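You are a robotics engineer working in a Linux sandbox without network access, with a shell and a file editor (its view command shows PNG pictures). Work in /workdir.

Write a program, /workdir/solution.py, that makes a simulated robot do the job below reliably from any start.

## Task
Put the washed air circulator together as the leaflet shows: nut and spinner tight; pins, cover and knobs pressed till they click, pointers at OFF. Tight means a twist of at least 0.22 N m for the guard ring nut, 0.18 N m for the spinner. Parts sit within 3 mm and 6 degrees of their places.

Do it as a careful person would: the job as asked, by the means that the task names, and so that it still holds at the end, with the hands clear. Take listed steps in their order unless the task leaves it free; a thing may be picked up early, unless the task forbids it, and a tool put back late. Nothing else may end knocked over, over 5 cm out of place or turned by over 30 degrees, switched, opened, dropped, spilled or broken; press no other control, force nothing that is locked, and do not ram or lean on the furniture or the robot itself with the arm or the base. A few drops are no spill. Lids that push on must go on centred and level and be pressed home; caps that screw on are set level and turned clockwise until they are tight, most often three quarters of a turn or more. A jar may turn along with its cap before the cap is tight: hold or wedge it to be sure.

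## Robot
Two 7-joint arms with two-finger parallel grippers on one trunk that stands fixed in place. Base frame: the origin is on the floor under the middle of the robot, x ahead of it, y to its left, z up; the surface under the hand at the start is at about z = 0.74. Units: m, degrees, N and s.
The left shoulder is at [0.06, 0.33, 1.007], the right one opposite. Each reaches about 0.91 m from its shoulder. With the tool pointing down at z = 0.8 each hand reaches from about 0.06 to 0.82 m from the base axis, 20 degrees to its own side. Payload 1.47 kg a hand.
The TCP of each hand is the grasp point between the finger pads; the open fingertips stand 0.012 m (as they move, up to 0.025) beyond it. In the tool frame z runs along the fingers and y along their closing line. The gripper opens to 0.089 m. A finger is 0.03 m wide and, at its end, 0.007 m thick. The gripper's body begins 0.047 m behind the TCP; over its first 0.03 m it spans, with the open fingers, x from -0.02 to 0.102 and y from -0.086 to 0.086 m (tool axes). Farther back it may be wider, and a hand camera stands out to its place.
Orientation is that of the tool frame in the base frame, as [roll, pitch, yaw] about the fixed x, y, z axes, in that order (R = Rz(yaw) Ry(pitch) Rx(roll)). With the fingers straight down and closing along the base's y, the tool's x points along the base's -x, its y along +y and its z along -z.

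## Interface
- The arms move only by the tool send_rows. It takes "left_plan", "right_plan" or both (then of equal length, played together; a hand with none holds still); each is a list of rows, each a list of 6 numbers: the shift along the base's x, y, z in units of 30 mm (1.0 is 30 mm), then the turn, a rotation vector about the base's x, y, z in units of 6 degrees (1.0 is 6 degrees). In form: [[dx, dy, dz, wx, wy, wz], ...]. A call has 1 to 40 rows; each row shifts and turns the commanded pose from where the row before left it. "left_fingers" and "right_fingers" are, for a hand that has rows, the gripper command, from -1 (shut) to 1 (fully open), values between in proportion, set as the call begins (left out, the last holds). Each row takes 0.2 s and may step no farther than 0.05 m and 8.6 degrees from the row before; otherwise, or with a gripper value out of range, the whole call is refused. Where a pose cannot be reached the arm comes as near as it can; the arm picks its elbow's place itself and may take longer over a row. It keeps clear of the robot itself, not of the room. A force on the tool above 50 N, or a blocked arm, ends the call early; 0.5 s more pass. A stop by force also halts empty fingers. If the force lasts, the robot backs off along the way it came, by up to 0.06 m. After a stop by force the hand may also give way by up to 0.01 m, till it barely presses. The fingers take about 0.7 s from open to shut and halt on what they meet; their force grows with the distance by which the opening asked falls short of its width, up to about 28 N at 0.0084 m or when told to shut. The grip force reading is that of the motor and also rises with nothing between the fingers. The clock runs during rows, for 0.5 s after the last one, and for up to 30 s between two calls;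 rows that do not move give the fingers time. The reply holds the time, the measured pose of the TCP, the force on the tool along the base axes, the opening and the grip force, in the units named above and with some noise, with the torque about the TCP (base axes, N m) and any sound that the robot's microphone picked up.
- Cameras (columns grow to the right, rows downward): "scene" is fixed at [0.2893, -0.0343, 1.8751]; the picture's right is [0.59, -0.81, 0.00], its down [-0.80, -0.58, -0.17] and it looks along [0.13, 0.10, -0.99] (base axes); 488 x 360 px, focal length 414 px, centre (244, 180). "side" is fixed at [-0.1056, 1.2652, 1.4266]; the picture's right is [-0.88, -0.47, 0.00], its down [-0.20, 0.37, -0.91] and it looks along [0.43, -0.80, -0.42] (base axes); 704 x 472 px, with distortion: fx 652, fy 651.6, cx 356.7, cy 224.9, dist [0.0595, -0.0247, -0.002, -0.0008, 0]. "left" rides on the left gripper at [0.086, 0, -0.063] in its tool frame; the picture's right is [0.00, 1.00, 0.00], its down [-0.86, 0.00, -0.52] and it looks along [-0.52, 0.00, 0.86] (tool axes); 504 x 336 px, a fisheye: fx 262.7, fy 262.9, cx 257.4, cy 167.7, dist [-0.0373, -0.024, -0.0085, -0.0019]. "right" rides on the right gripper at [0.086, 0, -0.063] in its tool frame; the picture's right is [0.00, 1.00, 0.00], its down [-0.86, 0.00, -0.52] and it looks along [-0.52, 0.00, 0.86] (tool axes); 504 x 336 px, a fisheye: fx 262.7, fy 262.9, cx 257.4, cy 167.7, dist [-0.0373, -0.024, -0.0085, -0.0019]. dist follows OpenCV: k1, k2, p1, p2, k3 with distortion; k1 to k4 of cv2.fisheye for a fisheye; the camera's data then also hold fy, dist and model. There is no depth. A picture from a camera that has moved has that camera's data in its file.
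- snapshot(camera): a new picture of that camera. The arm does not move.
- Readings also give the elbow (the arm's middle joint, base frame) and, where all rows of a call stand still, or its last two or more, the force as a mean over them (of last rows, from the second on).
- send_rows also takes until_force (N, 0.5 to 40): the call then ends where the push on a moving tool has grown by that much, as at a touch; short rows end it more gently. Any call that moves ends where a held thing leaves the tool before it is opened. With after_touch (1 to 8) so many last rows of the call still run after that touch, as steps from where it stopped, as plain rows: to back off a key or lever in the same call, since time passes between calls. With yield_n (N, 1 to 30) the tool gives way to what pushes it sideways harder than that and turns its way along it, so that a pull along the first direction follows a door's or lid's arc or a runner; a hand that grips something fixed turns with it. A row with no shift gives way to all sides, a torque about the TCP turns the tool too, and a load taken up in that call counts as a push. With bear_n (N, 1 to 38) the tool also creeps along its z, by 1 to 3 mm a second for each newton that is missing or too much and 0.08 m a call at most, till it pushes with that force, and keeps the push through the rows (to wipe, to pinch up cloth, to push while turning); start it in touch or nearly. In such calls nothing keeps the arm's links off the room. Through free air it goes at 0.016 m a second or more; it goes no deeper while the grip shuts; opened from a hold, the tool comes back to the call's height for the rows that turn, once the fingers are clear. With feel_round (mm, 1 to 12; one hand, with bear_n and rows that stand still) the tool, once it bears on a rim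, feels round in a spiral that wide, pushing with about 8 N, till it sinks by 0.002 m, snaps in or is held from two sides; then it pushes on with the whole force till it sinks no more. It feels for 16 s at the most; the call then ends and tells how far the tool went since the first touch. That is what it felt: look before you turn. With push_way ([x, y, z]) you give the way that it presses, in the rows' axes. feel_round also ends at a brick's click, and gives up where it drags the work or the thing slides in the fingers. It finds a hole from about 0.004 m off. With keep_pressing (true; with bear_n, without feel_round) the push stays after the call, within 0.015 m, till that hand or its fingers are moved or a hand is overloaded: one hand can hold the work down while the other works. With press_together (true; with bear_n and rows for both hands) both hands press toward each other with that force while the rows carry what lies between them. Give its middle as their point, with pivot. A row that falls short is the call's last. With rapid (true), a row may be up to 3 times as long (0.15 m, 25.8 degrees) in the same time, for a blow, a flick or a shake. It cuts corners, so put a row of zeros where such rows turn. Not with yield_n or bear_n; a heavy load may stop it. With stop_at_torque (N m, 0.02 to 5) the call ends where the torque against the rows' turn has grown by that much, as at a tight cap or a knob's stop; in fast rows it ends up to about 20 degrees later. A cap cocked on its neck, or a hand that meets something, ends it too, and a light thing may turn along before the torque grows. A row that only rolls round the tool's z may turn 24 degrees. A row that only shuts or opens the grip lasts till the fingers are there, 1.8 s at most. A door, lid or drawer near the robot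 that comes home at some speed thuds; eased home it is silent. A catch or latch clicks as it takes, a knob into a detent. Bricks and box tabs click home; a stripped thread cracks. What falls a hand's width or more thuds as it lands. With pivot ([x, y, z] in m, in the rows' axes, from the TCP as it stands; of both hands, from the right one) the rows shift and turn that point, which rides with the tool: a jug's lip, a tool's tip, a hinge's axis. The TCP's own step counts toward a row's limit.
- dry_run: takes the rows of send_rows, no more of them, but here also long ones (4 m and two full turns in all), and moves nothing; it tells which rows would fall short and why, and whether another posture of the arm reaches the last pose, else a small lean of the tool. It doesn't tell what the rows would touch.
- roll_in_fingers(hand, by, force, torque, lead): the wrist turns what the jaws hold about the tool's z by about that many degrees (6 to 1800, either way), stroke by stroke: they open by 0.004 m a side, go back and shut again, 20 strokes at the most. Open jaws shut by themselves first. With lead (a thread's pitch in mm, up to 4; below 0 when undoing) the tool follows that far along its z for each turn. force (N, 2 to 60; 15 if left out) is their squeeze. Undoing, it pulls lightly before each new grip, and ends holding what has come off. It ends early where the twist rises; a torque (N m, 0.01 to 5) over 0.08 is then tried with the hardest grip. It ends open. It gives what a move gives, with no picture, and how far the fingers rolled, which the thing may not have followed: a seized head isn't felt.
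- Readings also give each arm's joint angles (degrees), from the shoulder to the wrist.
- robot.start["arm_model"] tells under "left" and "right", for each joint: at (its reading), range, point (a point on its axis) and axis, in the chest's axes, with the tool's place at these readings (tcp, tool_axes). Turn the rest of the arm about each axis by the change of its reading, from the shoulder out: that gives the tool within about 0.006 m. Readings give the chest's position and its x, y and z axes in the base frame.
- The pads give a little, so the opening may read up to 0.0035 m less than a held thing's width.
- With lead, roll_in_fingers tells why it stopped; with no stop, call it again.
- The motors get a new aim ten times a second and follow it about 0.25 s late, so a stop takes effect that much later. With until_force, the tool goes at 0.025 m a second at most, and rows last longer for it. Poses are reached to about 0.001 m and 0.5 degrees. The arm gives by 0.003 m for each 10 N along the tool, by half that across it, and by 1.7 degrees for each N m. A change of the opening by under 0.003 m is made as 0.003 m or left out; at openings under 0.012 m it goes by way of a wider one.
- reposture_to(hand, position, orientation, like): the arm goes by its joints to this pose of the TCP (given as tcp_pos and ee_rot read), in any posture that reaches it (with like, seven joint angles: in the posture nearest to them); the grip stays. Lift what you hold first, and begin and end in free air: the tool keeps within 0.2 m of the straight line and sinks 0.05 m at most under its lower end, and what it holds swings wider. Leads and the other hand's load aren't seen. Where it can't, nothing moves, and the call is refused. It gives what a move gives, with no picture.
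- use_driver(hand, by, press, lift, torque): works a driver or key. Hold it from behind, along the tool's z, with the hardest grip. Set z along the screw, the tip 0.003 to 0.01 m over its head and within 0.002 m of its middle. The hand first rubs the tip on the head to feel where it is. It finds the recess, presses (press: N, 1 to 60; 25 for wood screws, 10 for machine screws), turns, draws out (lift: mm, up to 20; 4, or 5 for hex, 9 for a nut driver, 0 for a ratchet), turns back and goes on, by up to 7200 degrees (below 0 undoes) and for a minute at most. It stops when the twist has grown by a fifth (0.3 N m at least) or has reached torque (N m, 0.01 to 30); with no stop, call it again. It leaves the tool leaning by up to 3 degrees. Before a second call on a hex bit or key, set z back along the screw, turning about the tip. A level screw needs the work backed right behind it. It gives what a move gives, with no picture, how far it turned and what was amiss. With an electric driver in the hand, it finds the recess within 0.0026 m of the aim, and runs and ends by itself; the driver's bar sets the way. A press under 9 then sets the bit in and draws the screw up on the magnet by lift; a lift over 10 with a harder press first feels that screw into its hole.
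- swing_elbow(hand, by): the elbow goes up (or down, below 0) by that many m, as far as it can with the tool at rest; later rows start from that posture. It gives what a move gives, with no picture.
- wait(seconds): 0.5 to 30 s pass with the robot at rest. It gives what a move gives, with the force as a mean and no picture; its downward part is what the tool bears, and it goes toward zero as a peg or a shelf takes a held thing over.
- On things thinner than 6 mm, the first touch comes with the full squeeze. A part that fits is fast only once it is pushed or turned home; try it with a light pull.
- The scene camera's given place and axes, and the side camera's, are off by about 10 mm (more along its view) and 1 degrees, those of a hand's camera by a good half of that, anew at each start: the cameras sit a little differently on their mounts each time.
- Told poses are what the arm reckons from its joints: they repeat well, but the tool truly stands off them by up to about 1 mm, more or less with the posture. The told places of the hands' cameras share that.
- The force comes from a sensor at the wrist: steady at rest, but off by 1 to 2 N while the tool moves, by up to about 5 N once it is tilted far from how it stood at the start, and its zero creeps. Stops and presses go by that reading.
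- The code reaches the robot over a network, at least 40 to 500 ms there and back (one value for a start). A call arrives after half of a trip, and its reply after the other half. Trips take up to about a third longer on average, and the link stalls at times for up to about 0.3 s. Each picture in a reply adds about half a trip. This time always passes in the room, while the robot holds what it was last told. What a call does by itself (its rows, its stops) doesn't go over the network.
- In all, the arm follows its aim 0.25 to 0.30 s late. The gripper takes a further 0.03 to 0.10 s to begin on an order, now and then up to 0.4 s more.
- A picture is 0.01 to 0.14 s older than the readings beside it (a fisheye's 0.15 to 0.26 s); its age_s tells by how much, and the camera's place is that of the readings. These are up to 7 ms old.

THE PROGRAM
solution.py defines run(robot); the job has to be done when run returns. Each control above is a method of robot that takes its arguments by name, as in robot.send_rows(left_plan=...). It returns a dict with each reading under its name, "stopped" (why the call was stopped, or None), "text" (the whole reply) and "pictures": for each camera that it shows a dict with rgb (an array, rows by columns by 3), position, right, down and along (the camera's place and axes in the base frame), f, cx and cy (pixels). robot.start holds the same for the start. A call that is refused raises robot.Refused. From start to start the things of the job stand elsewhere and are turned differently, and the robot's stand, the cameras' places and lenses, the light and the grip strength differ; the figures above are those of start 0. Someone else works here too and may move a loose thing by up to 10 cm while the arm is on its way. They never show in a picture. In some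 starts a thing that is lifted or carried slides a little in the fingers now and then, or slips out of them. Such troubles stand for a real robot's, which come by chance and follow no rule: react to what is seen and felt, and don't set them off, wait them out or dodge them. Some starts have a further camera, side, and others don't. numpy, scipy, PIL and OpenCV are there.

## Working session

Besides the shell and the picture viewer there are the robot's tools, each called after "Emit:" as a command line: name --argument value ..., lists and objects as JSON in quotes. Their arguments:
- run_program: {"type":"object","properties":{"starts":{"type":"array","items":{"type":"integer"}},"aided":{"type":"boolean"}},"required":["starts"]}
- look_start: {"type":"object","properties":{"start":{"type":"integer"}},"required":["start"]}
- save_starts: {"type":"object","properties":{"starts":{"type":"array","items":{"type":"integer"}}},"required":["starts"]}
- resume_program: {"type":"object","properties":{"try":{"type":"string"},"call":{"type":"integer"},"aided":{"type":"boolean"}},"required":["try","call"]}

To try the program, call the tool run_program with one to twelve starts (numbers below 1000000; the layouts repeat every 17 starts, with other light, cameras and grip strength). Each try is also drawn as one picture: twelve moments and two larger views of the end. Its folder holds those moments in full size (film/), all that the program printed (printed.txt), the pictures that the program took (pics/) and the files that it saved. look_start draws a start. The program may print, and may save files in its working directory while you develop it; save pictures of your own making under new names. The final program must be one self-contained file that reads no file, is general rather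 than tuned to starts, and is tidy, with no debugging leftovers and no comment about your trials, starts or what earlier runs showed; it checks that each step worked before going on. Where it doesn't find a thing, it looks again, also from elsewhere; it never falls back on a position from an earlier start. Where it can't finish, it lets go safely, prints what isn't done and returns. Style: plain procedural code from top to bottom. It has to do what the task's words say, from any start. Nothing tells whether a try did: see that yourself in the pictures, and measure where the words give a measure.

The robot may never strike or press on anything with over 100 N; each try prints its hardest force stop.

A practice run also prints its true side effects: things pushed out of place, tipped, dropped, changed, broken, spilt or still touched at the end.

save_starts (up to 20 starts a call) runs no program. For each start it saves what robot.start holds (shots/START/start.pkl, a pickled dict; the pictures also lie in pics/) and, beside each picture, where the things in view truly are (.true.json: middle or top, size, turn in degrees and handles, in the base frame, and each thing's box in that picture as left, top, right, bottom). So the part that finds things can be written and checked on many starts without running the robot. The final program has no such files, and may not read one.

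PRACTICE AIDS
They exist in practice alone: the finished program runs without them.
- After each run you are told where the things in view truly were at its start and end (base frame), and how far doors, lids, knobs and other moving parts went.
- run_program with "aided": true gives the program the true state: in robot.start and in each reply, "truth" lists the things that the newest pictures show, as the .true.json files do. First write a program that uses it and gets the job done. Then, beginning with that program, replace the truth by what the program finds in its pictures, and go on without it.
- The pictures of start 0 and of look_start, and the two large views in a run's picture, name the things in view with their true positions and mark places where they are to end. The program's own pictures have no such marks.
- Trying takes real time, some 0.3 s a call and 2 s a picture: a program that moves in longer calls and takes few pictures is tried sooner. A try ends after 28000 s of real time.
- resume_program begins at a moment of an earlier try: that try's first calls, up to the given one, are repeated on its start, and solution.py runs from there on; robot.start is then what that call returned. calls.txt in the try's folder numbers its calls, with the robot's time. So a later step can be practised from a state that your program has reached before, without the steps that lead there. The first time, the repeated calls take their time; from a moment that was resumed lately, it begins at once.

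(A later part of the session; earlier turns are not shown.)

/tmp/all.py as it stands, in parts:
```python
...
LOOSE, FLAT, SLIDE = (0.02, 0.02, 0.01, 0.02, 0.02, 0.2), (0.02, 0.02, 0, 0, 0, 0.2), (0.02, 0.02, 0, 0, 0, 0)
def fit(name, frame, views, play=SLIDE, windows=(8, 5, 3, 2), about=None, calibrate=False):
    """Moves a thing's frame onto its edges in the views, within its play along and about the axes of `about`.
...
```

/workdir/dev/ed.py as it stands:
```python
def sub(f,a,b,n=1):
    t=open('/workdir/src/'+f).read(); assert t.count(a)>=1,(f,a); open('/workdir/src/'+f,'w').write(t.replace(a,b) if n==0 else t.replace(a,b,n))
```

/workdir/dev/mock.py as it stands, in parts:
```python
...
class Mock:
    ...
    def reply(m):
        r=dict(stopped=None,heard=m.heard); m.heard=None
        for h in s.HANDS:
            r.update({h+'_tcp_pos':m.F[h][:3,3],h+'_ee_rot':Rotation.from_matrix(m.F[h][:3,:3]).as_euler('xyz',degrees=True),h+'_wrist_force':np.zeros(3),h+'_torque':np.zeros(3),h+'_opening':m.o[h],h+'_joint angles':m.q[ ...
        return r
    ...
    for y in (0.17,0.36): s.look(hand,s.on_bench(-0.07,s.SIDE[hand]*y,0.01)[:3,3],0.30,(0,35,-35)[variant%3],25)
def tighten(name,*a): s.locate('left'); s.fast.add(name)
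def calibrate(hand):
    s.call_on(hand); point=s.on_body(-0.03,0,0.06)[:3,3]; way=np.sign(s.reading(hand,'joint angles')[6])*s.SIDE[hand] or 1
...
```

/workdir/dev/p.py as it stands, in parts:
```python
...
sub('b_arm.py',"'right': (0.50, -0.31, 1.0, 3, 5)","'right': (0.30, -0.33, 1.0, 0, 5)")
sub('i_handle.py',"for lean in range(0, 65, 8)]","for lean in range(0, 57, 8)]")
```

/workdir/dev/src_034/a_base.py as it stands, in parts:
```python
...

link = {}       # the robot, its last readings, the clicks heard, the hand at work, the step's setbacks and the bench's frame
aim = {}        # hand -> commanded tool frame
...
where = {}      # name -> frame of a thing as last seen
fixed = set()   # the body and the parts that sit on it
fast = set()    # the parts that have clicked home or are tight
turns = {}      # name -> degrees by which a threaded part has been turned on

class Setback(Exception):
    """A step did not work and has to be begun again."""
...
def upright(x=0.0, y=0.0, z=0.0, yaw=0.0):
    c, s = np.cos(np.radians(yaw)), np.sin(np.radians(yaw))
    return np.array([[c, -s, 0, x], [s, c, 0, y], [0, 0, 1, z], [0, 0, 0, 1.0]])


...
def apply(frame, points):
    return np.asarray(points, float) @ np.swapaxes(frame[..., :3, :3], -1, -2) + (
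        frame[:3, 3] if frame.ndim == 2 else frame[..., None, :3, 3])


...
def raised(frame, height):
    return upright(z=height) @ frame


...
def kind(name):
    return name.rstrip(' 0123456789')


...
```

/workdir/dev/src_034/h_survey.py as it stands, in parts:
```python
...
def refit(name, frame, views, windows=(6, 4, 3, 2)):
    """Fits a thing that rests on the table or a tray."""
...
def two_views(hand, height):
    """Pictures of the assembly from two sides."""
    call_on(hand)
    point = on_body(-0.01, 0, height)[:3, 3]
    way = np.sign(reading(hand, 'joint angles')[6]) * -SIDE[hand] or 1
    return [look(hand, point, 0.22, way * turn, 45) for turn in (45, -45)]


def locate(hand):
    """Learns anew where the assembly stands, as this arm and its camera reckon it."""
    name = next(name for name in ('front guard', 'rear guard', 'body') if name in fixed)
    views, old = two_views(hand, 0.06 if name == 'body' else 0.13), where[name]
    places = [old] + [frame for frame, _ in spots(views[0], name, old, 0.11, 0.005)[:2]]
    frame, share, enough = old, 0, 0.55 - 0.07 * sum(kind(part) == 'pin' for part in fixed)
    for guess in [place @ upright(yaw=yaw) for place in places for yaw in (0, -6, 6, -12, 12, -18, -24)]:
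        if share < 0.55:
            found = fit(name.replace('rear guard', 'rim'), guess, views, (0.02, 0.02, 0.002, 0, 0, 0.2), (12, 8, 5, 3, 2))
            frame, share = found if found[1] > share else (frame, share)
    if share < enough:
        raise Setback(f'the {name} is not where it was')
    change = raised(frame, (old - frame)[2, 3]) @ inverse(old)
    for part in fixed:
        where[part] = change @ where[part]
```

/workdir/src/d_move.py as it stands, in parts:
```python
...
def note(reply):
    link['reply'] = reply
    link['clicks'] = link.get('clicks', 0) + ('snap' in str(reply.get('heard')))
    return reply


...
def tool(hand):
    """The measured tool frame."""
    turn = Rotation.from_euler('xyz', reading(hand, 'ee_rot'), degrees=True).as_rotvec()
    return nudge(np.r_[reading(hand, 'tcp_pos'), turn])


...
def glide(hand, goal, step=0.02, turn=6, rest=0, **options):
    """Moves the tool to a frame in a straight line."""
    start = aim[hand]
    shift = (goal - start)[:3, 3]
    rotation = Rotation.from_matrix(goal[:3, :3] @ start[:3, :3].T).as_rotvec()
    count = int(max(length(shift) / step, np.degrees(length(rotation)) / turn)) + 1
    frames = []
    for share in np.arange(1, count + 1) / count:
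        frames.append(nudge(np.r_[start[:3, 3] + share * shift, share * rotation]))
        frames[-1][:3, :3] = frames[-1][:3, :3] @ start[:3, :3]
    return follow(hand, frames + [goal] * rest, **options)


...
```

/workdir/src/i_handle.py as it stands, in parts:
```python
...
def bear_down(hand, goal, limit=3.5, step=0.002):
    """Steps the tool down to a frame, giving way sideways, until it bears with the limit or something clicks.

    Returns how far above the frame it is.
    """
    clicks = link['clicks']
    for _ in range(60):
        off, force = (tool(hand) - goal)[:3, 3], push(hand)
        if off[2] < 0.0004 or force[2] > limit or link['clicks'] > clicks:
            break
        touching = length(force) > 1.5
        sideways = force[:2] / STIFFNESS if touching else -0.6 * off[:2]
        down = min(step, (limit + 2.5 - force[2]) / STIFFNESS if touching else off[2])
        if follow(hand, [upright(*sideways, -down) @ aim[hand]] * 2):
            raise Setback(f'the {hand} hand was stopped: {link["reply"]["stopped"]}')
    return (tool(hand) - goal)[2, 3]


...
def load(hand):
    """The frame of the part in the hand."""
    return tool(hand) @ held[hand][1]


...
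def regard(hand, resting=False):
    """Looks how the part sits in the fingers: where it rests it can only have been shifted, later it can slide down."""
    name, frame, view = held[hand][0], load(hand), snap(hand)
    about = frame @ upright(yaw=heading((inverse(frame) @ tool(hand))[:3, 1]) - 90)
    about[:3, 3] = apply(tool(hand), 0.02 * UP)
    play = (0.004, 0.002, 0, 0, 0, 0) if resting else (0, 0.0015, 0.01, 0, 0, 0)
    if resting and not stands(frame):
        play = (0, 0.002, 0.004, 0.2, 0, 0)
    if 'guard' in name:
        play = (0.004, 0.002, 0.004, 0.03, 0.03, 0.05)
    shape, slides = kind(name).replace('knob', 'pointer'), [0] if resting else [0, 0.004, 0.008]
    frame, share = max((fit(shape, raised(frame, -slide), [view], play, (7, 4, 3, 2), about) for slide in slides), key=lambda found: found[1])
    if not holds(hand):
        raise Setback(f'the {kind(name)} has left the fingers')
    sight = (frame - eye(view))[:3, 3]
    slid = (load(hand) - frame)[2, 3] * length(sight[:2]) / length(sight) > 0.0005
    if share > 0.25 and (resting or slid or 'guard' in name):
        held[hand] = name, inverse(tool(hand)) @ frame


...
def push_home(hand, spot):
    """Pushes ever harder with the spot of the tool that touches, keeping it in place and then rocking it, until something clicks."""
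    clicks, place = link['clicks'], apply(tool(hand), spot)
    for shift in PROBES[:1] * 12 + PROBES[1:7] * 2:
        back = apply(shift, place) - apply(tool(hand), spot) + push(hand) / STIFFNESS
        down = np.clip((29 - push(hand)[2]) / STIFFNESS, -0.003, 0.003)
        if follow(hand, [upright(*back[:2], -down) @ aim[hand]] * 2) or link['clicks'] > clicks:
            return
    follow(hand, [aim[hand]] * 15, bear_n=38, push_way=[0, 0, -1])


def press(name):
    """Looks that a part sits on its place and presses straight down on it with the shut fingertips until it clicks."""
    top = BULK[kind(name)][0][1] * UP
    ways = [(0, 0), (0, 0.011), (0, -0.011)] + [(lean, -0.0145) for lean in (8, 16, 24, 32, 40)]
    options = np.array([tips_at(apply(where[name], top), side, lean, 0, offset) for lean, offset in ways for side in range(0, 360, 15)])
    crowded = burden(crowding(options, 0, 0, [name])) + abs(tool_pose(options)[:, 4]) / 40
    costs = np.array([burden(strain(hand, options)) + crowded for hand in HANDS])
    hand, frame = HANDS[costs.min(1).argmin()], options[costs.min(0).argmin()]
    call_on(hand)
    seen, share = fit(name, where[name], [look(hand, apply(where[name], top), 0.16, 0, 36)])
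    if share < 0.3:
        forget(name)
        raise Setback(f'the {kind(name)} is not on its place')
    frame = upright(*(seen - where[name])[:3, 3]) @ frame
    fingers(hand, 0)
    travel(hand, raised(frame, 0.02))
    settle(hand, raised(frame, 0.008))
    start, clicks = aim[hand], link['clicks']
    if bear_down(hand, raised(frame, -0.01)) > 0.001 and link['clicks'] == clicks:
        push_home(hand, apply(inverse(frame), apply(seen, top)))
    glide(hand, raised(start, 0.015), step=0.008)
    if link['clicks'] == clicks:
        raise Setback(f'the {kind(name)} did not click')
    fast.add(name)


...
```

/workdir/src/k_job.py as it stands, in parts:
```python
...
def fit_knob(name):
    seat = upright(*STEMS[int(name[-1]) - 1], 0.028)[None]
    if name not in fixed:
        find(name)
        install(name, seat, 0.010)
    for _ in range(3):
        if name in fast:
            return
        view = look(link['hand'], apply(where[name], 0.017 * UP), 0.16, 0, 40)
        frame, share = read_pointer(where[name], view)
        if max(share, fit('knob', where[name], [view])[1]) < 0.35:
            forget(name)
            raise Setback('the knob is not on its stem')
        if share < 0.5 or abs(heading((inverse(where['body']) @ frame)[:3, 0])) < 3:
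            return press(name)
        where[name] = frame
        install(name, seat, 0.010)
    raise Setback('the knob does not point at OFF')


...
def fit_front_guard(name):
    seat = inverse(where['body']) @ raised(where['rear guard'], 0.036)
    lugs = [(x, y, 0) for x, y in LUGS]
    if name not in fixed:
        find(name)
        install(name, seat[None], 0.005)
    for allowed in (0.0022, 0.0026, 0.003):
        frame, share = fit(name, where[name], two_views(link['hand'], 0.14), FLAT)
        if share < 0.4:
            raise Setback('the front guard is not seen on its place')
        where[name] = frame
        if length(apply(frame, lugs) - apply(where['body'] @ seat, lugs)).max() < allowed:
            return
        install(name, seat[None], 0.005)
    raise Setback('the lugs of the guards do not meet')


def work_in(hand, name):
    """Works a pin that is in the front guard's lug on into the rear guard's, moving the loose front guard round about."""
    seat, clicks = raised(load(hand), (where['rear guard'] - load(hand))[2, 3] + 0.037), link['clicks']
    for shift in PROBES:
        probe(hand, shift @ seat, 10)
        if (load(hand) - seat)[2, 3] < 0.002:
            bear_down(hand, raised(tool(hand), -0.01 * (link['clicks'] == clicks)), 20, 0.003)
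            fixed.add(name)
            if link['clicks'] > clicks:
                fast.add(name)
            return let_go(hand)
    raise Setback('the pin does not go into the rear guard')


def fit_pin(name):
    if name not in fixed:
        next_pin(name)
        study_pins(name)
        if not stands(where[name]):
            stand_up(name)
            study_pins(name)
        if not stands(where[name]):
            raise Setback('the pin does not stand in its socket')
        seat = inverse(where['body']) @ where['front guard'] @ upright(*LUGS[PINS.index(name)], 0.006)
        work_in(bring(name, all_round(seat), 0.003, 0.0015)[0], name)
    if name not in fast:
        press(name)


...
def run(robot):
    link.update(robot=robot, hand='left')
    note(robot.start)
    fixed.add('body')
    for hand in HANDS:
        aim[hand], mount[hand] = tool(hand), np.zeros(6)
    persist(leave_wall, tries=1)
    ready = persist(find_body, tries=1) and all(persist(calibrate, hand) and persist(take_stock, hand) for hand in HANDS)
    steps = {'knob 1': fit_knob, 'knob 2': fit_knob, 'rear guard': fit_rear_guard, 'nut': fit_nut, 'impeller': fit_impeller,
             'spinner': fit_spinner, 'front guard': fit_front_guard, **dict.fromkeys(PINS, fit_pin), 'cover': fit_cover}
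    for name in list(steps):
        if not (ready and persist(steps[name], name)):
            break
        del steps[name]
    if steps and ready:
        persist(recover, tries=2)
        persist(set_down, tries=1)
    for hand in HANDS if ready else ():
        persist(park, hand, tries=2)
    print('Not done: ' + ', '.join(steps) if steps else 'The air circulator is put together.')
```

```bash
cd /workdir; L=runs/038_start143/log.txt; n=$(grep -n "stopped in" $L | grep -v "torque\|twist" | head -1 | cut -d: -f1); sed -n "$((n-22)),$((n+6))p" $L | sed 's/ q3 .* ey [-0-9.]*//' | cut -c1-260
```

```text
1550.5 #973    choose pin 3 cost 18.04 right (0.4364 -0.2475 0.7718 s-72 l57) (0.4808 -0.2518 0.7890 s15 l-33)
1550.5 #973    choose pin 3 cost 18.04 right (0.4364 -0.2475 0.7718 s-72 l57) (0.4812 -0.3024 0.7890 s-0 l-33)
1550.5 #973    > lay_out pin 3
1550.5 #973     > any_grip right pin 3
1550.5 #973       grip (0.4387 -0.2625 0.7815 s18 l-19) (0.014, np.float64(0.018000804596691764), np.float64(0.002990863644496974)) crowd 0.2703367422196982 strain 0.03174939246280684
1563.6 #974     . send r 1 {'right_fingers': -0.5945764730474827} (0.4221 -0.2663 0.8310 s10 l14) F [-0.45, 0.48, -0.33] Tz -0.02 o 0.0176  
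1564.8 #975     . send r 2  (0.4221 -0.2663 0.8310 s10 l14) F [-0.42, 0.47, -0.31] Tz -0.02 o 0.0176  
1566.6 #976     . repo r 0  (0.4387 -0.2625 0.8318 s18 l-19) F [-0.4, 0.3, -0.5] Tz 0.01 o 0.0176  
1567.7 #977     . send r 2  (0.4392 -0.2623 0.8212 s18 l-20) F [-0.6, 0.7, -0.2] Tz 0.04 o 0.0176  
1567.7 #977     > grasp right pin 3 0.014 0.002990863644496974 0.002
1569.5 #978      . send r 4 {'until_force': 6} (0.4380 -0.2622 0.8040 s18 l-19) F [-0.37, 0.65, -0.57] Tz 0.04 o 0.0176  
1570.6 #979      . send r 2  (0.4390 -0.2627 0.8020 s18 l-19) F [-0.5, 0.5, -0.5] Tz 0.03 o 0.0176  
1571.7 #980      . send r 2  (0.4388 -0.2626 0.7999 s18 l-19) F [-0.5, 0.9, -0.3] Tz 0.05 o 0.0176  
1572.8 #981      . send r 2  (0.4385 -0.2628 0.7976 s18 l-19) F [-0.5, 0.7, -0.2] Tz 0.04 o 0.0176  
1574.0 #982      . send r 2  (0.4385 -0.2627 0.7957 s18 l-19) F [-0.5, 0.6, 0.0] Tz 0.04 o 0.0176  
1575.0 #983      . send r 2  (0.4384 -0.2628 0.7936 s18 l-19) F [-0.6, 0.8, 0.0] Tz 0.05 o 0.0176  
1576.2 #984      . send r 2  (0.4387 -0.2617 0.7918 s18 l-19) F [-0.2, 0.6, -0.5] Tz 0.03 o 0.0176  
1577.3 #985      . send r 2  (0.4383 -0.2629 0.7898 s18 l-19) F [-0.3, 0.6, -0.5] Tz 0.03 o 0.0176  
1578.4 #986      . send r 2  (0.4385 -0.2627 0.7879 s18 l-19) F [-0.2, 0.6, -0.2] Tz 0.03 o 0.0176  
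1579.5 #987      . send r 2  (0.4385 -0.2625 0.7854 s18 l-19) F [-0.5, 0.7, -0.2] Tz 0.04 o 0.0176  
1580.6 #988      . send r 2  (0.4385 -0.2628 0.7836 s18 l-19) F [-0.5, 0.6, -0.1] Tz 0.04 o 0.0176  
1581.7 #989      . send r 2  (0.4398 -0.2620 0.7816 s18 l-19) F [-0.4, 0.5, -0.5] Tz 0.03 o 0.0176  
1582.8 #990      . send r 1 {'right_fingers': -1.0} (0.4391 -0.2617 0.7821 s18 l-19) F [-0.48, 0.26, 1.58] Tz 0.03 o 0.0136 stopped in row 1 (right hand): the force on the tool passed its limit at 50 N (the readings are from after the stop); the commanded pose
1584.5 #991     . send r 5  (0.4390 -0.2619 0.7873 s18 l-19) F [-0.37, 0.54, -0.51] Tz 0.02 o 0.0136  
1586.2 #992     . send r 5  (0.4389 -0.2621 0.8122 s18 l-19) F [-0.5, 0.8, -0.4] Tz 0.04 o 0.0136  
1587.4 #993     . send r 2  (0.4390 -0.2621 0.8267 s18 l-19) F [-0.8, 0.4, -0.6] Tz 0.03 o 0.0136  
1590.4 #994     . repo r 0  (0.6514 -0.1961 0.8257 s103 l-19) F [-0.6, 0.5, -0.6] Tz 0.02 o 0.0136  
1591.5 #995     . send r 2  (0.6524 -0.1953 0.8075 s103 l-20) F [-0.6, 0.5, -0.5] Tz 0.02 o 0.0136  
1593.1 #996     . send r 4 {'until_force': 6} (0.6519 -0.1949 0.7927 s103 l-19) F [-0.53, 0.62, -0.35] Tz 0.03 o 0.0136  
```

```bash
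cd /workdir; for d in runs/03[458]_*; do echo -n "$(grep -c "'heard': 'snap'" $d/log.txt) "; done; echo; cat runs/03[0458]_*/log.txt | grep -o "'heard': '[^']*'" | sort | uniq -c; for s in 140 152 141; do L=runs/038_start$s/log.txt; grep -v " \. " $L | grep -B5 "Setback" | grep -v "! fit_\|! install\|! bring" | cut -c1-170 | head -24; echo; done
```

```text
6 6 6 6 6 6 6 2 6 6 6 6 6 6 6 6 6 6 6 6 6 6 6 6 6 6 6 6 3 6 6 6 6 6 6 6 
    275 'heard': 'snap'
      2 'heard': 'thud'
 668.1 #436     choose impeller cost 0.00 left (0.5161 0.2907 0.7849 s-60 l0) (0.6199 0.0901 0.9049 s45 l0)
 668.1 #436     > locate left
 680.4 #442      fit rim moved [ 0.3  0.3 -0.2] share 0.83 err [ 0.2 -0.2  0.3] true [0.624, 0.09, 0.86] yaw -94.0/-94 tilt 0/0
 680.4 #442     > pick left impeller
 687.2 #446      fit impeller moved [ 0.7 -1.3  0. ] share 0.26 err [-61.8 -40.5   0. ] true [0.582, 0.33, 0.757] yaw -90.0/-90 tilt 0/0
 687.2 #446      ! pick Setback('the impeller is not where it was')

1071.1 #613      fit front guard moved [-1.7  3.   7.4] share 0.26 err [ 95.4 -77.3   4.4] true [0.696, 0.146, 0.906] yaw -92.0/-91 tilt 2/0
1071.1 #613      fit front guard moved [-0.8 -2.2 -1.9] share 0.23 err [ 96.5 -81.2  -4.9] true [0.696, 0.146, 0.906] yaw -92.0/-99 tilt 2/0
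1071.1 #613      fit front guard moved [-3.4 -0.5  0.3] share 0.23 err [ 93.8 -82.3  -2.7] true [0.696, 0.146, 0.906] yaw -92.0/-82 tilt 2/0
1071.1 #613      fit front guard moved [-3.4  0.4  2.2] share 0.27 err [ 94.4 -76.9  -0.8] true [0.696, 0.146, 0.906] yaw -92.0/-111 tilt 2/0
1071.1 #613      fit front guard moved [-1.   2.6  2.4] share 0.24 err [ 97.  -73.9  -0.6] true [0.696, 0.146, 0.906] yaw -92.0/-116 tilt 2/0
1071.1 #613      ! locate Setback('the front guard is not where it was')
--
1097.5 #625      fit front guard moved [-0.  -0.2  2.5] share 0.49 err [ 0.3 -1.7 -0.5] true [0.696, 0.146, 0.906] yaw -92.0/-85 tilt 2/0
1097.5 #625      fit front guard moved [-0.1 -0.1  2.5] share 0.49 err [ 0.3  0.6 -0.5] true [0.696, 0.146, 0.906] yaw -92.0/-99 tilt 2/0
1097.5 #625      fit front guard moved [-0.  -0.2  2.5] share 0.50 err [ 0.2 -1.7 -0.5] true [0.696, 0.146, 0.906] yaw -92.0/-85 tilt 2/0
1097.5 #625      fit front guard moved [-0.2 -0.1  2.6] share 0.40 err [ 0.6  2.3 -0.4] true [0.696, 0.146, 0.906] yaw -92.0/-110 tilt 2/0
1097.5 #625      fit front guard moved [-0.1 -0.   3.1] share 0.41 err [1.  3.1 0.1] true [0.696, 0.146, 0.906] yaw -92.0/-115 tilt 2/0
1097.5 #625      ! locate Setback('the front guard is not where it was')

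1788.6 #972    choose pin 3 cost 18.08 right (0.5121 -0.2197 0.7729 s-47 l52) (0.5402 -0.2417 0.7867 s30 l-38)
1788.6 #972    > lay_out pin 3
1788.6 #972     > any_grip right pin 3
1788.6 #972       grip (0.5237 -0.2350 0.7711 s82 l0) (0.027, np.float64(0.031209858309243936), np.float64(0.005022966852412709)) crowd 0.4449150920445984 strain 0.027777
1807.9 #975     > grasp right pin 3 0.027 0.005022966852412709 0.002
1830.7 #988      ! grasp Setback('the fingers did not close on the pin')
1830.7 #988     ! lay_out Setback('the fingers did not close on the pin')
1830.7 #988    ! stand_up Setback('the fingers did not close on the pin')
```

```bash
cd /workdir; L=runs/038_start152/log.txt; grep -v " \. " $L | sed -n '/> fit_front_guard/,/> work_in/p' | awk '!/fit front guard/ || (++n%6==1)' | cut -c1-170 | head -60; L=runs/038_start141/log.txt; sed -n '/#985 /,/#990 /p' $L | sed 's/ q3 .* ey [-0-9.]*//' | cut -c1-160;  grep -v " \. " $L | sed -n '/#988 /,/> work_in/p' | cut -c1-170 | grep -v "choose\|fit tray" | head -40
```

```text
 962.8 #545  > fit_front_guard front guard
 962.8 #545   > find front guard
 962.8 #545    > survey right 0
 980.0 #555     fit tray moved [0.1 0.2 0. ] share 0.94 err [-0.6 -0.   0. ] true [0.678, -0.14, 0.75] yaw -91.0/-91 tilt 0/0
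 980.0 #555      seen front guard(24,-343) cover(-70,-170) pin 1(-124,-472) pin 2(-149,-350) pin 3(-123,-290)
 980.0 #555   > install front guard 0.005
 980.0 #555    > bring front guard 0.005 0.002
 980.0 #555     choose front guard cost 1.09 right (0.7230 -0.2004 0.8161 s14 l40) (0.7039 0.1425 0.9481 s15 l40)
 980.0 #555     > locate right
 994.8 #562      fit rim moved [-0.   0.  -0.3] share 0.84 err [ 0.3 -0.9  0.2] true [0.714, 0.145, 0.86] yaw -90.0/-90 tilt 0/0
 994.8 #562     > pick right front guard
1000.1 #566      fit front guard moved [-0.2 -0.1  0. ] share 0.91 err [-0.1 -0.8  0. ] true [0.72, -0.198, 0.771] yaw -91.0/-91 tilt 0/0
1000.1 #566      fit front guard moved [-0.2 -0.1  0. ] share 0.55 err [0.  0.3 0. ] true [0.72, -0.198, 0.771] yaw -91.0/-98 tilt 0/0
1000.1 #566      > grasp right front guard 0.0412
1012.5 #575      > regard right
1012.5 #576        in hand [-40.8   0.2  59.4] err [-0.5 -0.7  0.2] true [0.721, -0.198, 0.771] yaw -91.0/-91 tilt 0/0
1014.8 #577     > insert right 0.005 0.002
1022.6 #580      > regard right
1022.6 #581        in hand [-40.7   0.3  58.9] err [-0.1 -0.5  0.5] true [0.701, 0.145, 0.92] yaw -90.0/-90 tilt 0/0
1032.5 #589    > let_go right
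1051.1 #602   > install front guard 0.005
1051.1 #602    > bring front guard 0.005 0.002
1051.1 #602     choose front guard cost 0.27 left (0.7065 0.1444 0.9473 s-17 l16) (0.7110 0.1438 0.9473 s-15 l16)
1051.1 #602     > locate left
1071.1 #613      fit front guard moved [-0.7  0.7  2.2] share 0.50 err [-0.2 -0.3 -0.8] true [0.696, 0.146, 0.906] yaw -92.0/-92 tilt 2/0
1071.1 #613      fit front guard moved [-0.4  0.5  2.9] share 0.41 err [ 1.   3.3 -0.1] true [0.696, 0.146, 0.906] yaw -92.0/-117 tilt 2/0
1071.1 #613      fit front guard moved [-0.3  0.5  2.4] share 0.40 err [ 0.8  2.6 -0.6] true [0.696, 0.146, 0.906] yaw -92.0/-112 tilt 2/0
1071.1 #613      fit front guard moved [-3.4 -0.5  0.3] share 0.23 err [ 93.8 -82.3  -2.7] true [0.696, 0.146, 0.906] yaw -92.0/-82 tilt 2/0
1071.1 #613      ! locate Setback('the front guard is not where it was')
1071.1 #613     ! bring Setback('the front guard is not where it was')
1071.1 #613    ! install Setback('the front guard is not where it was')
1071.1 #613   ! fit_front_guard Setback('the front guard is not where it was')
1071.1 #613  > recover
1071.1 #613  > fit_front_guard front guard
1084.9 #619   > install front guard 0.005
1084.9 #619    > bring front guard 0.005 0.002
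1084.9 #619     choose front guard cost 0.15 left (0.7063 0.1453 0.9473 s-2 l16) (0.7111 0.1441 0.9473 s-0 l16)
1084.9 #619     > locate left
1097.5 #625      fit front guard moved [-0.  -0.2  2.5] share 0.49 err [ 0.3 -1.7 -0.5] true [0.696, 0.146, 0.906] yaw -92.0/-85 tilt 2/0
1097.5 #625      fit front guard moved [-0.4  0.6 -0.2] share 0.26 err [ 97.  -77.9  -3.2] true [0.696, 0.146, 0.906] yaw -92.0/-95 tilt 2/0
1097.5 #625      fit front guard moved [-0.6  0.1  2.4] share 0.54 err [-0.3 -0.3 -0.6] true [0.696, 0.146, 0.906] yaw -92.0/-92 tilt 2/0
1097.5 #625      fit front guard moved [-0.1 -0.   3.1] share 0.41 err [1.  3.1 0.1] true [0.696, 0.146, 0.906] yaw -92.0/-115 tilt 2/0
1097.5 #625      ! locate Setback('the front guard is not where it was')
1097.5 #625     ! bring Setback('the front guard is not where it was')
1097.5 #625    ! install Setback('the front guard is not where it was')
1097.5 #625   ! fit_front_guard Setback('the front guard is not where it was')
1097.5 #625  > recover
1097.5 #625  > fit_front_guard front guard
1111.6 #631   > install front guard 0.005
1111.6 #631    > bring front guard 0.005 0.002
1111.6 #631     choose front guard cost 0.03 left (0.7062 0.1453 0.9473 s-2 l16) (0.7111 0.1441 0.9473 s-0 l16)
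1111.6 #631     > locate left
1123.2 #637     > pick left front guard
1130.1 #642      fit front guard moved [-1.1  0.   0. ] share 0.38 err [-1.3 -1.4 -3. ] true [0.696, 0.146, 0.906] yaw -92.0/-84 tilt 2/0
1130.1 #642      > grasp left front guard 0.0412
1141.2 #650      > regard left
1141.2 #651        in hand [-20.   -0.9  65.1] err [-0.6 -0.5  0.2] true [0.696, 0.147, 0.906] yaw -92.0/-92 tilt 2/2
1143.5 #652     > insert left 0.005 0.002
1145.7 #653      > regard left
1145.7 #654       fit front guard moved [ 0.  -0.3  4.3] share 0.77 err [-0.8 -0.8 -0. ] true [0.702, 0.146, 0.92] yaw -90.0/-90 tilt 1/1
1822.2 #985      . send r 2  (0.5236 -0.2355 0.7748 s82 l0) F [-0.4, 0.0, 0.7] Tz -0.01 o 0.0309  
1823.6 #986      . send r 2  (0.5236 -0.2354 0.7729 s82 l0) F [-0.2, -0.1, 0.5] Tz 0.0 o 0.0309  
1824.8 #987      . send r 2  (0.5244 -0.2344 0.7710 s82 l0) F [-0.4, -0.2, 0.7] Tz -0.01 o 0.0309  
1830.7 #988      . send r 1 {'right_fingers': -1.0} (0.5236 -0.2346 0.7712 s83 l0) F [-0.52, 0.88, 0.56] Tz 0.28 o 0.0204  
1830.7 #988      ! grasp Setback('the fingers did not close on the pin')
1830.7 #988     ! lay_out Setback('the fingers did not close on the pin')
1830.7 #988    ! stand_up Setback('the fingers did not close on the pin')
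1830.7 #988   ! fit_pin Setback('the fingers did not close on the pin')
1830.7 #988  > recover
1832.1 #989   . send r 1 {'right_fingers': -0.4054054054054055} (0.5236 -0.2346 0.7711 s82 l0) F [-0.35, 0.09, 0.39] Tz -0.01 o 0.026  
1834.2 #990   . send r 6  (0.5239 -0.2347 0.8013 s82 l0) F [-0.5, -0.2, 0.0] Tz -0.03 o 0.026  
1830.7 #988      ! grasp Setback('the fingers did not close on the pin')
1830.7 #988     ! lay_out Setback('the fingers did not close on the pin')
1830.7 #988    ! stand_up Setback('the fingers did not close on the pin')
1830.7 #988   ! fit_pin Setback('the fingers did not close on the pin')
1830.7 #988  > recover
1834.2 #990  > fit_pin pin 3
1834.2 #990   > find pin 3
1834.2 #990    > survey right 0
1844.8 #997      seen cover(-77,-150) pin 3(-121,-394)
1844.8 #997   > study_pins pin 3
1860.7 #1006      pin 3 err [-0.1  1.   0. ] true [0.526, -0.236, 0.751] yaw 27.0/112 tilt 91/90
1860.7 #1006   > stand_up pin 3
1860.7 #1006    > lay_out pin 3
1860.7 #1006     > any_grip right pin 3
1860.7 #1006       grip (0.5245 -0.2358 0.7779 s99 l36) (0.014, np.float64(0.020859938419159358), np.float64(0.0015171082673529962)) crowd 0.8309760408127217 strain 0.902
1890.8 #1013     > grasp right pin 3 0.014 0.002 0.002
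1926.8 #1038     > let_go right
1931.5 #1041    > study_pins pin 3
1948.2 #1052       pin 3 err [-0.2  1.3  0. ] true [0.61, -0.15, 0.751] yaw -179.0/102 tilt 91/90
1948.2 #1052    > pick right pin 3
1960.1 #1058     fit pin 3 moved [ 0.1 -0.3  0. ] share 0.87 err [-0.  1.  0.] true [0.61, -0.15, 0.751] yaw -179.0/102 tilt 91/90
1960.1 #1058     > grasp right pin 3 0.014
1973.7 #1067     > regard right
1973.7 #1068      fit pin moved [ 0.7 -0.2 -0. ] share 0.83 err [-0.4  0.8 -0. ] true [0.611, -0.15, 0.751] yaw 168.0/103 tilt 91/90
1973.7 #1068       in hand [ 3.2  0.  38.5] err [-0.4  0.8 -0. ] true [0.611, -0.15, 0.751] yaw 168.0/103 tilt 91/90
1976.6 #1069    > insert right 0.006 0.0025
1985.0 #1073     > regard right
1985.0 #1074      fit pin moved [ 0.   0.1 -0.8] share 0.63 err [-0.4  0.7 -0.7] true [0.521, -0.165, 0.785] yaw -18.0/75 tilt 2/0
1985.0 #1074      fit pin moved [0.  0.1 3.2] share 0.63 err [-0.4  0.7 -0.8] true [0.521, -0.165, 0.785] yaw -18.0/75 tilt 2/0
1985.0 #1074      fit pin moved [-0.  -0.2 -4.1] share 0.06 err [ -0.5   0.4 -12. ] true [0.521, -0.165, 0.785] yaw -18.0/75 tilt 2/0
1985.0 #1074       in hand [ 3.7 -0.1 39.2] err [-0.4  0.7 -0.7] true [0.521, -0.165, 0.785] yaw -18.0/75 tilt 2/0
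1994.0 #1080     > regard right
1994.0 #1081      fit pin moved [0.  0.1 1.2] share 0.47 err [-0.   1.1  0.6] true [0.52, -0.165, 0.772] yaw -18.0/75 tilt 1/1
1994.0 #1081      fit pin moved [0. 0. 0.] share 0.17 err [-0.1  1.  -4.6] true [0.52, -0.165, 0.772] yaw -18.0/75 tilt 1/1
1994.0 #1081      fit pin moved [ 0.  0. -0.] share 0.03 err [-0.1  1.  -8.6] true [0.52, -0.165, 0.772] yaw -18.0/75 tilt 1/1
1994.0 #1081       in hand [ 3.7 -0.1 39.2] err [-0.1  1.  -0.6] true [0.52, -0.165, 0.772] yaw -18.0/75 tilt 1/1
1994.0 #1081     > caught right
2016.6 #1097    > let_go right
2021.3 #1100   > study_pins pin 3
2038.0 #1111      pin 3 err [0.2 1.9 0.5] true [0.52, -0.165, 0.76] yaw -22.0/-90 tilt 0/0
```

```bash
cd /workdir; L=runs/038_start152/log.txt; sed -n '/#581 /,/#602 /p' $L | sed 's/ ey [-0-9.]*//' | cut -c1-170 | uniq | head -40; for d in runs/03[458]_*; do n=$(grep -c "> install front guard" $d/log.txt); [ $n -gt 1 ] && echo $d $n; done; for d in runs/03[58]_*; do grep "choose front guard" $d/log.txt | head -1 | awk '{printf "%s %s %s | ", $8, $12, $13}'; done
```

```text
1022.6 #581       fit front guard moved [-0.2 -0.1  0.4] share 0.87 err [-0.1 -0.5  0.5] true [0.701, 0.145, 0.92] yaw -90.0/-90 tilt 0/0
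1022.6 #581       fit front guard moved [-0.2 -0.1  4.4] share 0.85 err [-0.1 -0.5  0.5] true [0.701, 0.145, 0.92] yaw -90.0/-90 tilt 0/0
1022.6 #581       fit front guard moved [-0.2 -0.1  8.4] share 0.85 err [-0.1 -0.5  0.5] true [0.701, 0.145, 0.92] yaw -90.0/-90 tilt 0/0
1022.6 #581        in hand [-40.7   0.3  58.9] err [-0.1 -0.5  0.5] true [0.701, 0.145, 0.92] yaw -90.0/-90 tilt 0/0
1024.6 #582      . send r 3 {'until_force': 6} (0.7031 0.1435 0.9560 s15 l40) F [-0.06, 0.74, -1.12] Tz -0.02 o 0.0405 q3 -2 q7 42 q5 -26 q6 32  
1025.7 #583      . send r 2  (0.7032 0.1436 0.9575 s15 l40) F [0.0, 0.9, -1.2] Tz -0.05 o 0.0405 q3 -2 q7 42 q5 -26 q6 32  
1026.8 #584      . send r 2  (0.7032 0.1436 0.9573 s15 l40) F [0.0, 0.76, -1.17] Tz -0.03 o 0.0405 q3 -2 q7 42 q5 -26 q6 32  
1027.9 #585      . send r 2  (0.7030 0.1435 0.9548 s15 l40) F [0.1, 0.5, -1.2] Tz -0.02 o 0.0405 q3 -2 q7 42 q5 -26 q6 32  
1029.0 #586      . send r 2  (0.7034 0.1423 0.9531 s15 l40) F [0.2, 0.5, -1.4] Tz -0.01 o 0.0405 q3 -2 q7 42 q5 -26 q6 32  
1030.1 #587      . send r 2  (0.7035 0.1422 0.9498 s15 l40) F [0.1, 0.8, -1.1] Tz -0.03 o 0.0405 q3 -2 q7 42 q5 -26 q6 32  
1031.2 #588      . send r 2  (0.7040 0.1433 0.9479 s15 l40) F [0.3, 0.9, -0.7] Tz -0.03 o 0.0405 q3 -2 q7 42 q5 -26 q6 31  
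1032.5 #589      . send r 2  (0.7041 0.1420 0.9477 s15 l40) F [0.7, 0.1, 2.8] Tz 0.04 o 0.0407 q3 -2 q7 43 q5 -26 q6 31  
1032.5 #589    > let_go right
1033.6 #590     . send r 2  (0.7044 0.1422 0.9478 s15 l40) F [0.3, -1.2, 0.5] Tz 0.01 o 0.0407 q3 -2 q7 42 q5 -26 q6 32  
1034.7 #591     . send r 1 {'right_fingers': 0.09684684684684686} (0.7036 0.1428 0.9480 s15 l40) F [0.22, 0.46, -0.49] Tz -0.02 o 0.0488 q3 -2 q7 42 q5 -26 q6 32  
1036.6 #592     . send r 6  (0.7039 0.1425 0.9782 s15 l40) F [0.0, 0.7, -0.7] Tz -0.04 o 0.0488 q3 -1 q7 40 q5 -25 q6 36  
1037.8 #593   . send r 2  (0.7038 0.1428 0.9883 s15 l40) F [0.1, 0.8, -0.9] Tz -0.04 o 0.0488 q3 -1 q7 40 q5 -24 q6 37  
1040.8 #594   . repo r 0  (0.6944 0.0939 0.9886 s63 l44) F [0.0, 1.2, -0.9] Tz -0.01 o 0.0488 q3 0 q7 -62 q5 42 q6 35  
1042.1 #595   . repo r 0  (0.6900 0.0759 0.9882 s81 l45) F [0.3, 1.2, -1.1] Tz 0.04 o 0.0488 q3 2 q7 -80 q5 46 q6 53  
1043.2 #596   . send r 2  (0.6904 0.0772 0.9885 s82 l45) F [0.2, 1.4, -0.6] Tz 0.03 o 0.0488 q3 2 q7 -80 q5 46 q6 53  
1044.5 #597   . send r 1 {'right_fingers': 1.0} (0.6902 0.0771 0.9884 s81 l45) F [0.21, 1.01, -0.81] Tz 0.04 o 0.0889 q3 2 q7 -81 q5 46 q6 53  
1048.5 #599   . repo r 0  (0.6491 0.1328 0.9884 s17 l45) F [0.4, 0.7, -0.7] Tz -0.03 o 0.0889 q3 -1 q7 55 q5 -40 q6 24  
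1050.0 #600   . repo r 0  (0.6315 0.1551 0.9885 s-8 l45) F [-0.3, 1.1, -0.5] Tz -0.08 o 0.0889 q3 -1 q7 81 q5 -47 q6 53  
1051.1 #601   . send r 2  (0.6320 0.1549 0.9878 s-8 l45) F [0.2, 0.6, -0.6] Tz -0.03 o 0.0889 q3 -1 q7 81 q5 -47 q6 53  
1051.1 #602   fit front guard moved [-4.6  0.6  0. ] share 0.54 err [ 0.5 -0.9 -3. ] true [0.696, 0.146, 0.906] yaw -92.0/-92 tilt 2/0
runs/034_start57 2
runs/035_start120 2
runs/038_start151 3
runs/038_start152 4
right s15 l24) | right s15 l16) | right s14 l40) | right s15 l32) | right s15 l32) | right s15 l32) | right s15 l32) | right s15 l32) | right s14 l40) | right s30 l16) | right s15 l32) | right s15 l32) | right s30 l16) | right s15 l32) | right s14 l32) | right s15 l16) | right s75 l0) | right s15 l32) | right s15 l16) | right s15 l24) | right s15 l24) | right s15 l32) | right s15 l24) | right s14 l40) | 
```

```bash
cd /workdir; for d in runs/034_start57 runs/035_start120; do grep -v " \. " $d/log.txt | sed -n '/> fit_front_guard/,/> fit_pin/p' | grep -v "fit front guard moved.*share 0.[0-3]" | awk '!/fit front guard/ || !seen[$2]++' | grep "choose\|fit front\|let_go\|!\|in hand" | cut -c1-160; echo; done;  for d in runs/03[458]_*; do grep -v " \. " $d/log.txt | sed -n '/> fit_front_guard/,/> fit_pin/p' | awk '/choose front/&&!c++{printf "%s ",$13} /let_go/{g=1} g&&/fit front guard/{sub(/.*moved/,""); sub(/share/,""); sub(/err.*tilt/,""); print; exit}'; done | sort | awk '{printf "%s | ", $0} NR%3==0{print ""}'
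```

```text
1088.8 #585     choose front guard cost 0.81 right (0.6758 -0.1911 0.8164 s14 l32) (0.6581 0.1525 0.9484 s13 l32)
1108.6 #596      fit front guard moved [-0.1 -0.4  0. ] share 0.90 err [ 0.2 -0.8  0. ] true [0.669, -0.19, 0.771] yaw -91.0/-91 tilt 0/0
1120.6 #605       fit front guard moved [-0.2  0.2  1.3] share 0.78 err [ 0.4 -0.7  1.4] true [0.669, -0.19, 0.771] yaw -91.0/-91 tilt 0/1
1120.6 #605        in hand [-35.3  -0.2  61.5] err [ 0.4 -0.7  1.4] true [0.669, -0.19, 0.771] yaw -91.0/-91 tilt 0/1
1125.0 #607      ! insert Setback('the right arm was stopped on its way: stopped in row 4 (right hand): the held thing left the tool; the commanded pose is now 
1125.0 #607     ! bring Setback('the right arm was stopped on its way: stopped in row 4 (right hand): the held thing left the tool; the commanded pose is now th
1125.0 #607    ! install Setback('the right arm was stopped on its way: stopped in row 4 (right hand): the held thing left the tool; the commanded pose is now t
1125.0 #607   ! fit_front_guard Setback('the right arm was stopped on its way: stopped in row 4 (right hand): the held thing left the tool; the commanded pose i
1134.0 #614     choose front guard cost 0.78 right (0.6753 -0.1886 0.8164 s15 l32) (0.6582 0.1518 0.9484 s13 l32)
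1155.0 #625      fit front guard moved [ 0.2 -0.5  0. ] share 0.88 err [ 0.  -0.4  0. ] true [0.669, -0.188, 0.771] yaw -90.0/-90 tilt 0/0
1167.4 #634       fit front guard moved [ 0.1 -0.4  1.4] share 0.70 err [ 0.4 -0.9  1.5] true [0.669, -0.188, 0.771] yaw -90.0/-90 tilt 0/1
1167.4 #634        in hand [-35.7   0.1  61.8] err [ 0.4 -0.9  1.5] true [0.669, -0.188, 0.771] yaw -90.0/-90 tilt 0/1
1177.8 #639       fit front guard moved [ 0.1  0.1 -0.4] share 0.79 err [ 0.6 -0.6  1.3] true [0.65, 0.155, 0.918] yaw -92.0/-92 tilt 1/1
1177.8 #639        in hand [-35.8   0.   62.3] err [ 0.6 -0.6  1.3] true [0.65, 0.155, 0.918] yaw -92.0/-92 tilt 1/1
1188.4 #647    > let_go right
1205.8 #658   fit front guard moved [-0.7  1.3  0. ] share 0.94 err [-0.1 -0.   0. ] true [0.651, 0.154, 0.903] yaw -92.0/-92 tilt 0/0

 948.0 #577     choose front guard cost 0.41 right (0.6431 -0.2528 0.8153 s30 l16) (0.6205 0.0891 0.9473 s26 l16)
 968.3 #588      fit front guard moved [-0.3 -0.5  0. ] share 0.90 err [-0.2 -0.8  0. ] true [0.633, -0.253, 0.771] yaw -90.0/-90 tilt 0/0
 977.9 #597       fit front guard moved [0.3 0.  0.1] share 0.75 err [ 0.  -0.8  0. ] true [0.633, -0.253, 0.771] yaw -90.0/-90 tilt 0/0
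 977.9 #597        in hand [-20.   -0.2  68.7] err [ 0.  -0.8  0. ] true [0.633, -0.253, 0.771] yaw -90.0/-90 tilt 0/0
 987.4 #602       fit front guard moved [-1.9  1.5  0.1] share 0.49 err [ 0.2 -0.8  2.7] true [0.61, 0.092, 0.917] yaw -98.0/-92 tilt 0/4
 987.4 #602        in hand [-20.9  -2.5  68.3] err [ 0.2 -0.8  2.7] true [0.61, 0.092, 0.917] yaw -98.0/-92 tilt 0/4
 994.3 #609       fit front guard moved [2.3 0.6 0.8] share 0.44 err [2.6 0.5 3. ] true [0.61, 0.09, 0.905] yaw -100.0/-94 tilt 2/3
 994.3 #609        in hand [-18.5  -2.   68.4] err [2.6 0.5 3. ] true [0.61, 0.09, 0.905] yaw -100.0/-94 tilt 2/3
 998.8 #614       fit front guard moved [ 1.2 -0.1  1.2] share 0.48 err [ 2.4 -0.   4. ] true [0.611, 0.091, 0.905] yaw -100.0/-93 tilt 1/1
 998.8 #614        in hand [-17.2  -1.4  67.5] err [ 2.4 -0.   4. ] true [0.611, 0.091, 0.905] yaw -100.0/-93 tilt 1/1
1003.5 #619       fit front guard moved [ 1.1  0.2 -0.4] share 0.42 err [3.  0.  2.8] true [0.61, 0.091, 0.905] yaw -100.0/-94 tilt 1/2
1003.5 #619        in hand [-16.3  -1.2  68.2] err [3.  0.  2.8] true [0.61, 0.091, 0.905] yaw -100.0/-94 tilt 1/2
1009.0 #625       fit front guard moved [ 1.3 -0.4 -0.1] share 0.46 err [ 2.2 -0.4  3.6] true [0.611, 0.091, 0.903] yaw -100.0/-93 tilt 0/1
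1009.0 #625        in hand [-19.8  -2.1  70.9] err [-0.8 -1.   0.7] true [0.611, 0.091, 0.903] yaw -100.0/-94 tilt 0/2
1009.0 #625    > let_go right
1024.6 #636   fit front guard moved [-1.1 -0.2  0. ] share 0.53 err [ 0.3 -1.9  0. ] true [0.61, 0.091, 0.903] yaw -100.0/-93 tilt 0/0
1024.6 #636     choose front guard cost 0.01 left (0.6193 0.0886 0.9441 s12 l0) (0.6204 0.0888 0.9441 s11 l0)
1040.9 #645      fit front guard moved [-0.3 -0.2 -0. ] share 0.59 err [ 0.1 -2.1 -0. ] true [0.61, 0.091, 0.903] yaw -100.0/-93 tilt 0/0
1047.8 #650      fit front guard moved [-0.6  0.   0. ] share 0.45 err [-0.5 -2.   0. ] true [0.61, 0.091, 0.903] yaw -100.0/-93 tilt 0/0
1058.2 #659       fit front guard moved [0.1 0.  0.5] share 0.69 err [-0.  -0.9  0.5] true [0.61, 0.091, 0.903] yaw -100.0/-100 tilt 0/0
1058.2 #659        in hand [-0.2  0.4 67.9] err [-0.  -0.9  0.5] true [0.61, 0.091, 0.903] yaw -100.0/-100 tilt 0/0
1062.5 #662       fit front guard moved [-0.1 -0.3  0.2] share 0.69 err [-0.6 -1.1  0.5] true [0.612, 0.09, 0.92] yaw -94.0/-94 tilt 0/0
1062.5 #662        in hand [-0.4  0.7 67.7] err [-0.6 -1.1  0.5] true [0.612, 0.09, 0.92] yaw -94.0/-94 tilt 0/0
1071.5 #670    > let_go left
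1087.6 #681   fit front guard moved [0.8 0.5 0. ] share 0.90 err [-0.  -1.2  0. ] true [0.612, 0.091, 0.903] yaw -94.0/-94 tilt 0/0

l0)  [ 0.8 -0.1  0. ]  0.83  0/0 | l0)  [-1.4  0.4  0. ]  0.87  0/0 | l16)  [ 0.4 -0.2  0. ]  0.76  0/0 | 
l16)  [-0.   1.2  0. ]  0.88  0/0 | l16)  [-0.1  0.1  0. ]  0.86  0/0 | l16)  [-0.3 -0.8  0. ]  0.91  0/0 | 
l16)  [-0.5 -0.3  0. ]  0.85  0/0 | l16)  [-0.6  0.2  0. ]  0.80  0/0 | l16)  [-1.   0.2  0. ]  0.86  0/0 | 
l16)  [-1.1 -0.2  0. ]  0.53  0/0 | l16)  [-1.4  1.   0. ]  0.87  0/0 | l16)  [0.1 0.7 0. ]  0.89  0/0 | 
l24)  [ 0.  -0.4  0. ]  0.83  0/0 | l24)  [ 0.4 -0.   0. ]  0.93  0/0 | l24)  [-0.2  0.3  0. ]  0.89  0/0 | 
l24)  [-0.3  0.1  0. ]  0.73  0/0 | l24)  [-1.4  0.7  0. ]  0.86  0/0 | l32)  [ 0.4 -0.6  0. ]  0.60  0/0 | 
l32)  [-0.   0.5  0. ]  0.92  0/0 | l32)  [-0.   0.6  0. ]  0.90  0/0 | l32)  [-0.1  1.5  0. ]  0.93  0/0 | 
l32)  [-0.1 -0.5  0. ]  0.88  0/0 | l32)  [-0.2  0.1  0. ]  0.91  0/0 | l32)  [-0.2  1.4  0. ]  0.88  0/0 | 
l32)  [-0.4  0.9  0. ]  0.91  0/0 | l32)  [-0.4 -0.1  0. ]  0.93  0/0 | l32)  [-0.5  0.9  0. ]  0.97  0/0 | 
l32)  [-0.7  1.3  0. ]  0.94  0/0 | l32)  [-0.8  0.2  0. ]  0.93  0/0 | l32)  [-0.9  0.8  0. ]  0.89  0/0 | 
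l32)  [0.2 0.2 0. ]  0.91  0/0 | l32)  [0.4 1.  0. ]  0.85  0/0 | l40)  [-0.   0.3  0. ]  0.93  0/0 | 
l40)  [-4.6  0.6  0. ]  0.54  2/0 | l40)  [0.8 0.4 0. ]  0.95  0/0 | 
```

```bash
cd /workdir/dev; python - <<'E'
from ed import sub
sub('a_base.py',"the robot, its last readings, the clicks heard, the hand at work, the step's setbacks and the bench's frame","the robot, its last readings, the hand at work, the bench's frame, and the step's setbacks and click")
sub('a_base.py',"fast = set()    # the parts that have clicked home or are tight\n","")
sub('d_move.py',"    link['clicks'] = link.get('clicks', 0) + ('snap' in str(reply.get('heard')))\n","    link['clicked'] = link.get('clicked') or 'snap' in str(reply.get('heard'))\n")
sub('i_handle.py',"    clicks = link['clicks']\n    for _ in range(60):","    for _ in range(60):")
sub('i_handle.py',"force[2] > limit or link['clicks'] > clicks:","force[2] > limit or link['clicked']:")
sub('i_handle.py',"    clicks, place = link['clicks'], apply(tool(hand), spot)","    place = apply(tool(hand), spot)")
sub('i_handle.py',"* 2) or link['clicks'] > clicks:","* 2) or link['clicked']:")
sub('i_handle.py',"""    start, clicks = aim[hand], link['clicks']
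    if bear_down(hand, raised(frame, -0.01)) > 0.001 and link['clicks'] == clicks:""","""    start = aim[hand]
    if bear_down(hand, raised(frame, -0.01)) > 0.001 and not link['clicked']:""")
sub('i_handle.py',"""    if link['clicks'] == clicks:
        raise Setback(f'the {kind(name)} did not click')
    fast.add(name)
""","""    if not link['clicked']:
        raise Setback(f'the {kind(name)} did not click')
""")
sub('i_handle.py',"            fast.add(name)\n","")
sub('k_job.py',"        if name in fast:\n","        if link['clicked']:\n")
sub('k_job.py',"    seat, clicks = raised(load(hand), (where['rear guard'] - load(hand))[2, 3] + 0.037), link['clicks']","    seat = raised(load(hand), (where['rear guard'] - load(hand))[2, 3] + 0.037)")
sub('k_job.py',"""-0.01 * (link['clicks'] == clicks)), 20, 0.003)
            fixed.add(name)
            if link['clicks'] > clicks:
                fast.add(name)
""","""-0.01), 20, 0.003)
            fixed.add(name)
""")
s=open('/workdir/src/k_job.py').read().replace("    if name not in fast:","    if not link['clicked']:"); open('/workdir/src/k_job.py','w').write(s)
sub('k_job.py',"    for name in list(steps):\n","    for name in list(steps):\n        link['clicked'] = False\n")
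sub('k_job.py',"""        frame, share = fit(name, where[name], two_views(link['hand'], 0.14), FLAT)""","""        frame, share = refit(name, where[name], two_views(link['hand'], 0.14), (8, 5, 3, 2))""")
sub('h_survey.py',"0.55 - 0.07 * sum(kind(part) == 'pin' for part in fixed)","0.55 - 0.07 * sum(kind(part) == 'pin' for part in fixed) - 0.04 * min(link['setbacks'], 2)")
sub('i_handle.py',"""    shape, slides = kind(name).replace('knob', 'pointer'), [0] if resting else [0, 0.004, 0.008]
    frame, share = max((fit(shape, raised(frame, -slide), [view], play, (7, 4, 3, 2), about) for slide in slides), key=lambda found: found[1])
""","""    guesses = [raised(frame, -slide) @ upright(yaw=yaw) for slide in ([0] if resting else [0, 0.004, 0.008])
               for yaw in ([0, 5, -5, 10, -10] if name == 'front guard' else [0])]
    frame, share = max((fit(kind(name).replace('knob', 'pointer'), guess, [view], play, (7, 4, 3, 2), about) for guess in guesses),
                       key=lambda found: found[1])
""")
E
grep -n "fast\|clicks" ../src/*.py tail.py res.py mock.py v.py
```

```text
../src/i_handle.py:86:    """Steps the tool down to a frame, giving way sideways, until it bears with the limit or something clicks.
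../src/i_handle.py:229:    """Pushes ever harder with the spot of the tool that touches, keeping it in place and then rocking it, until something clicks."""
../src/i_handle.py:240:    """Looks that a part sits on its place and presses straight down on it with the shut fingertips until it clicks."""
tail.py:30:                p.update(read={k:v for k,v in link['reply'].items() if k not in('pictures','text','truth')},truth=r.get('truth'),hand=kw['camera'],mount={h:m.copy() for h,m in mount.items()},where=dict(where),held=dict(held),call=DEV['calls'],fixed=set(fixed),bench=link.get('bench'),fast=set(fast),turns=dict(turns))
res.py:11:state={k:p.get(k) for k in('mount','where','held','fixed','fast','turns','bench','extra')}
res.py:16:    for k in('mount','where','held','fixed','fast','turns'): globals()[k].update(STATE[k])
mock.py:47:def tighten(name,*a): s.locate('left'); s.fast.add(name)
mock.py:69:    setup(S); s.held.clear(); s.fast.clear(); s.turns.clear(); m=Mock(s.link['robot'].start); t=time.time(); STEP[0]='start'
```

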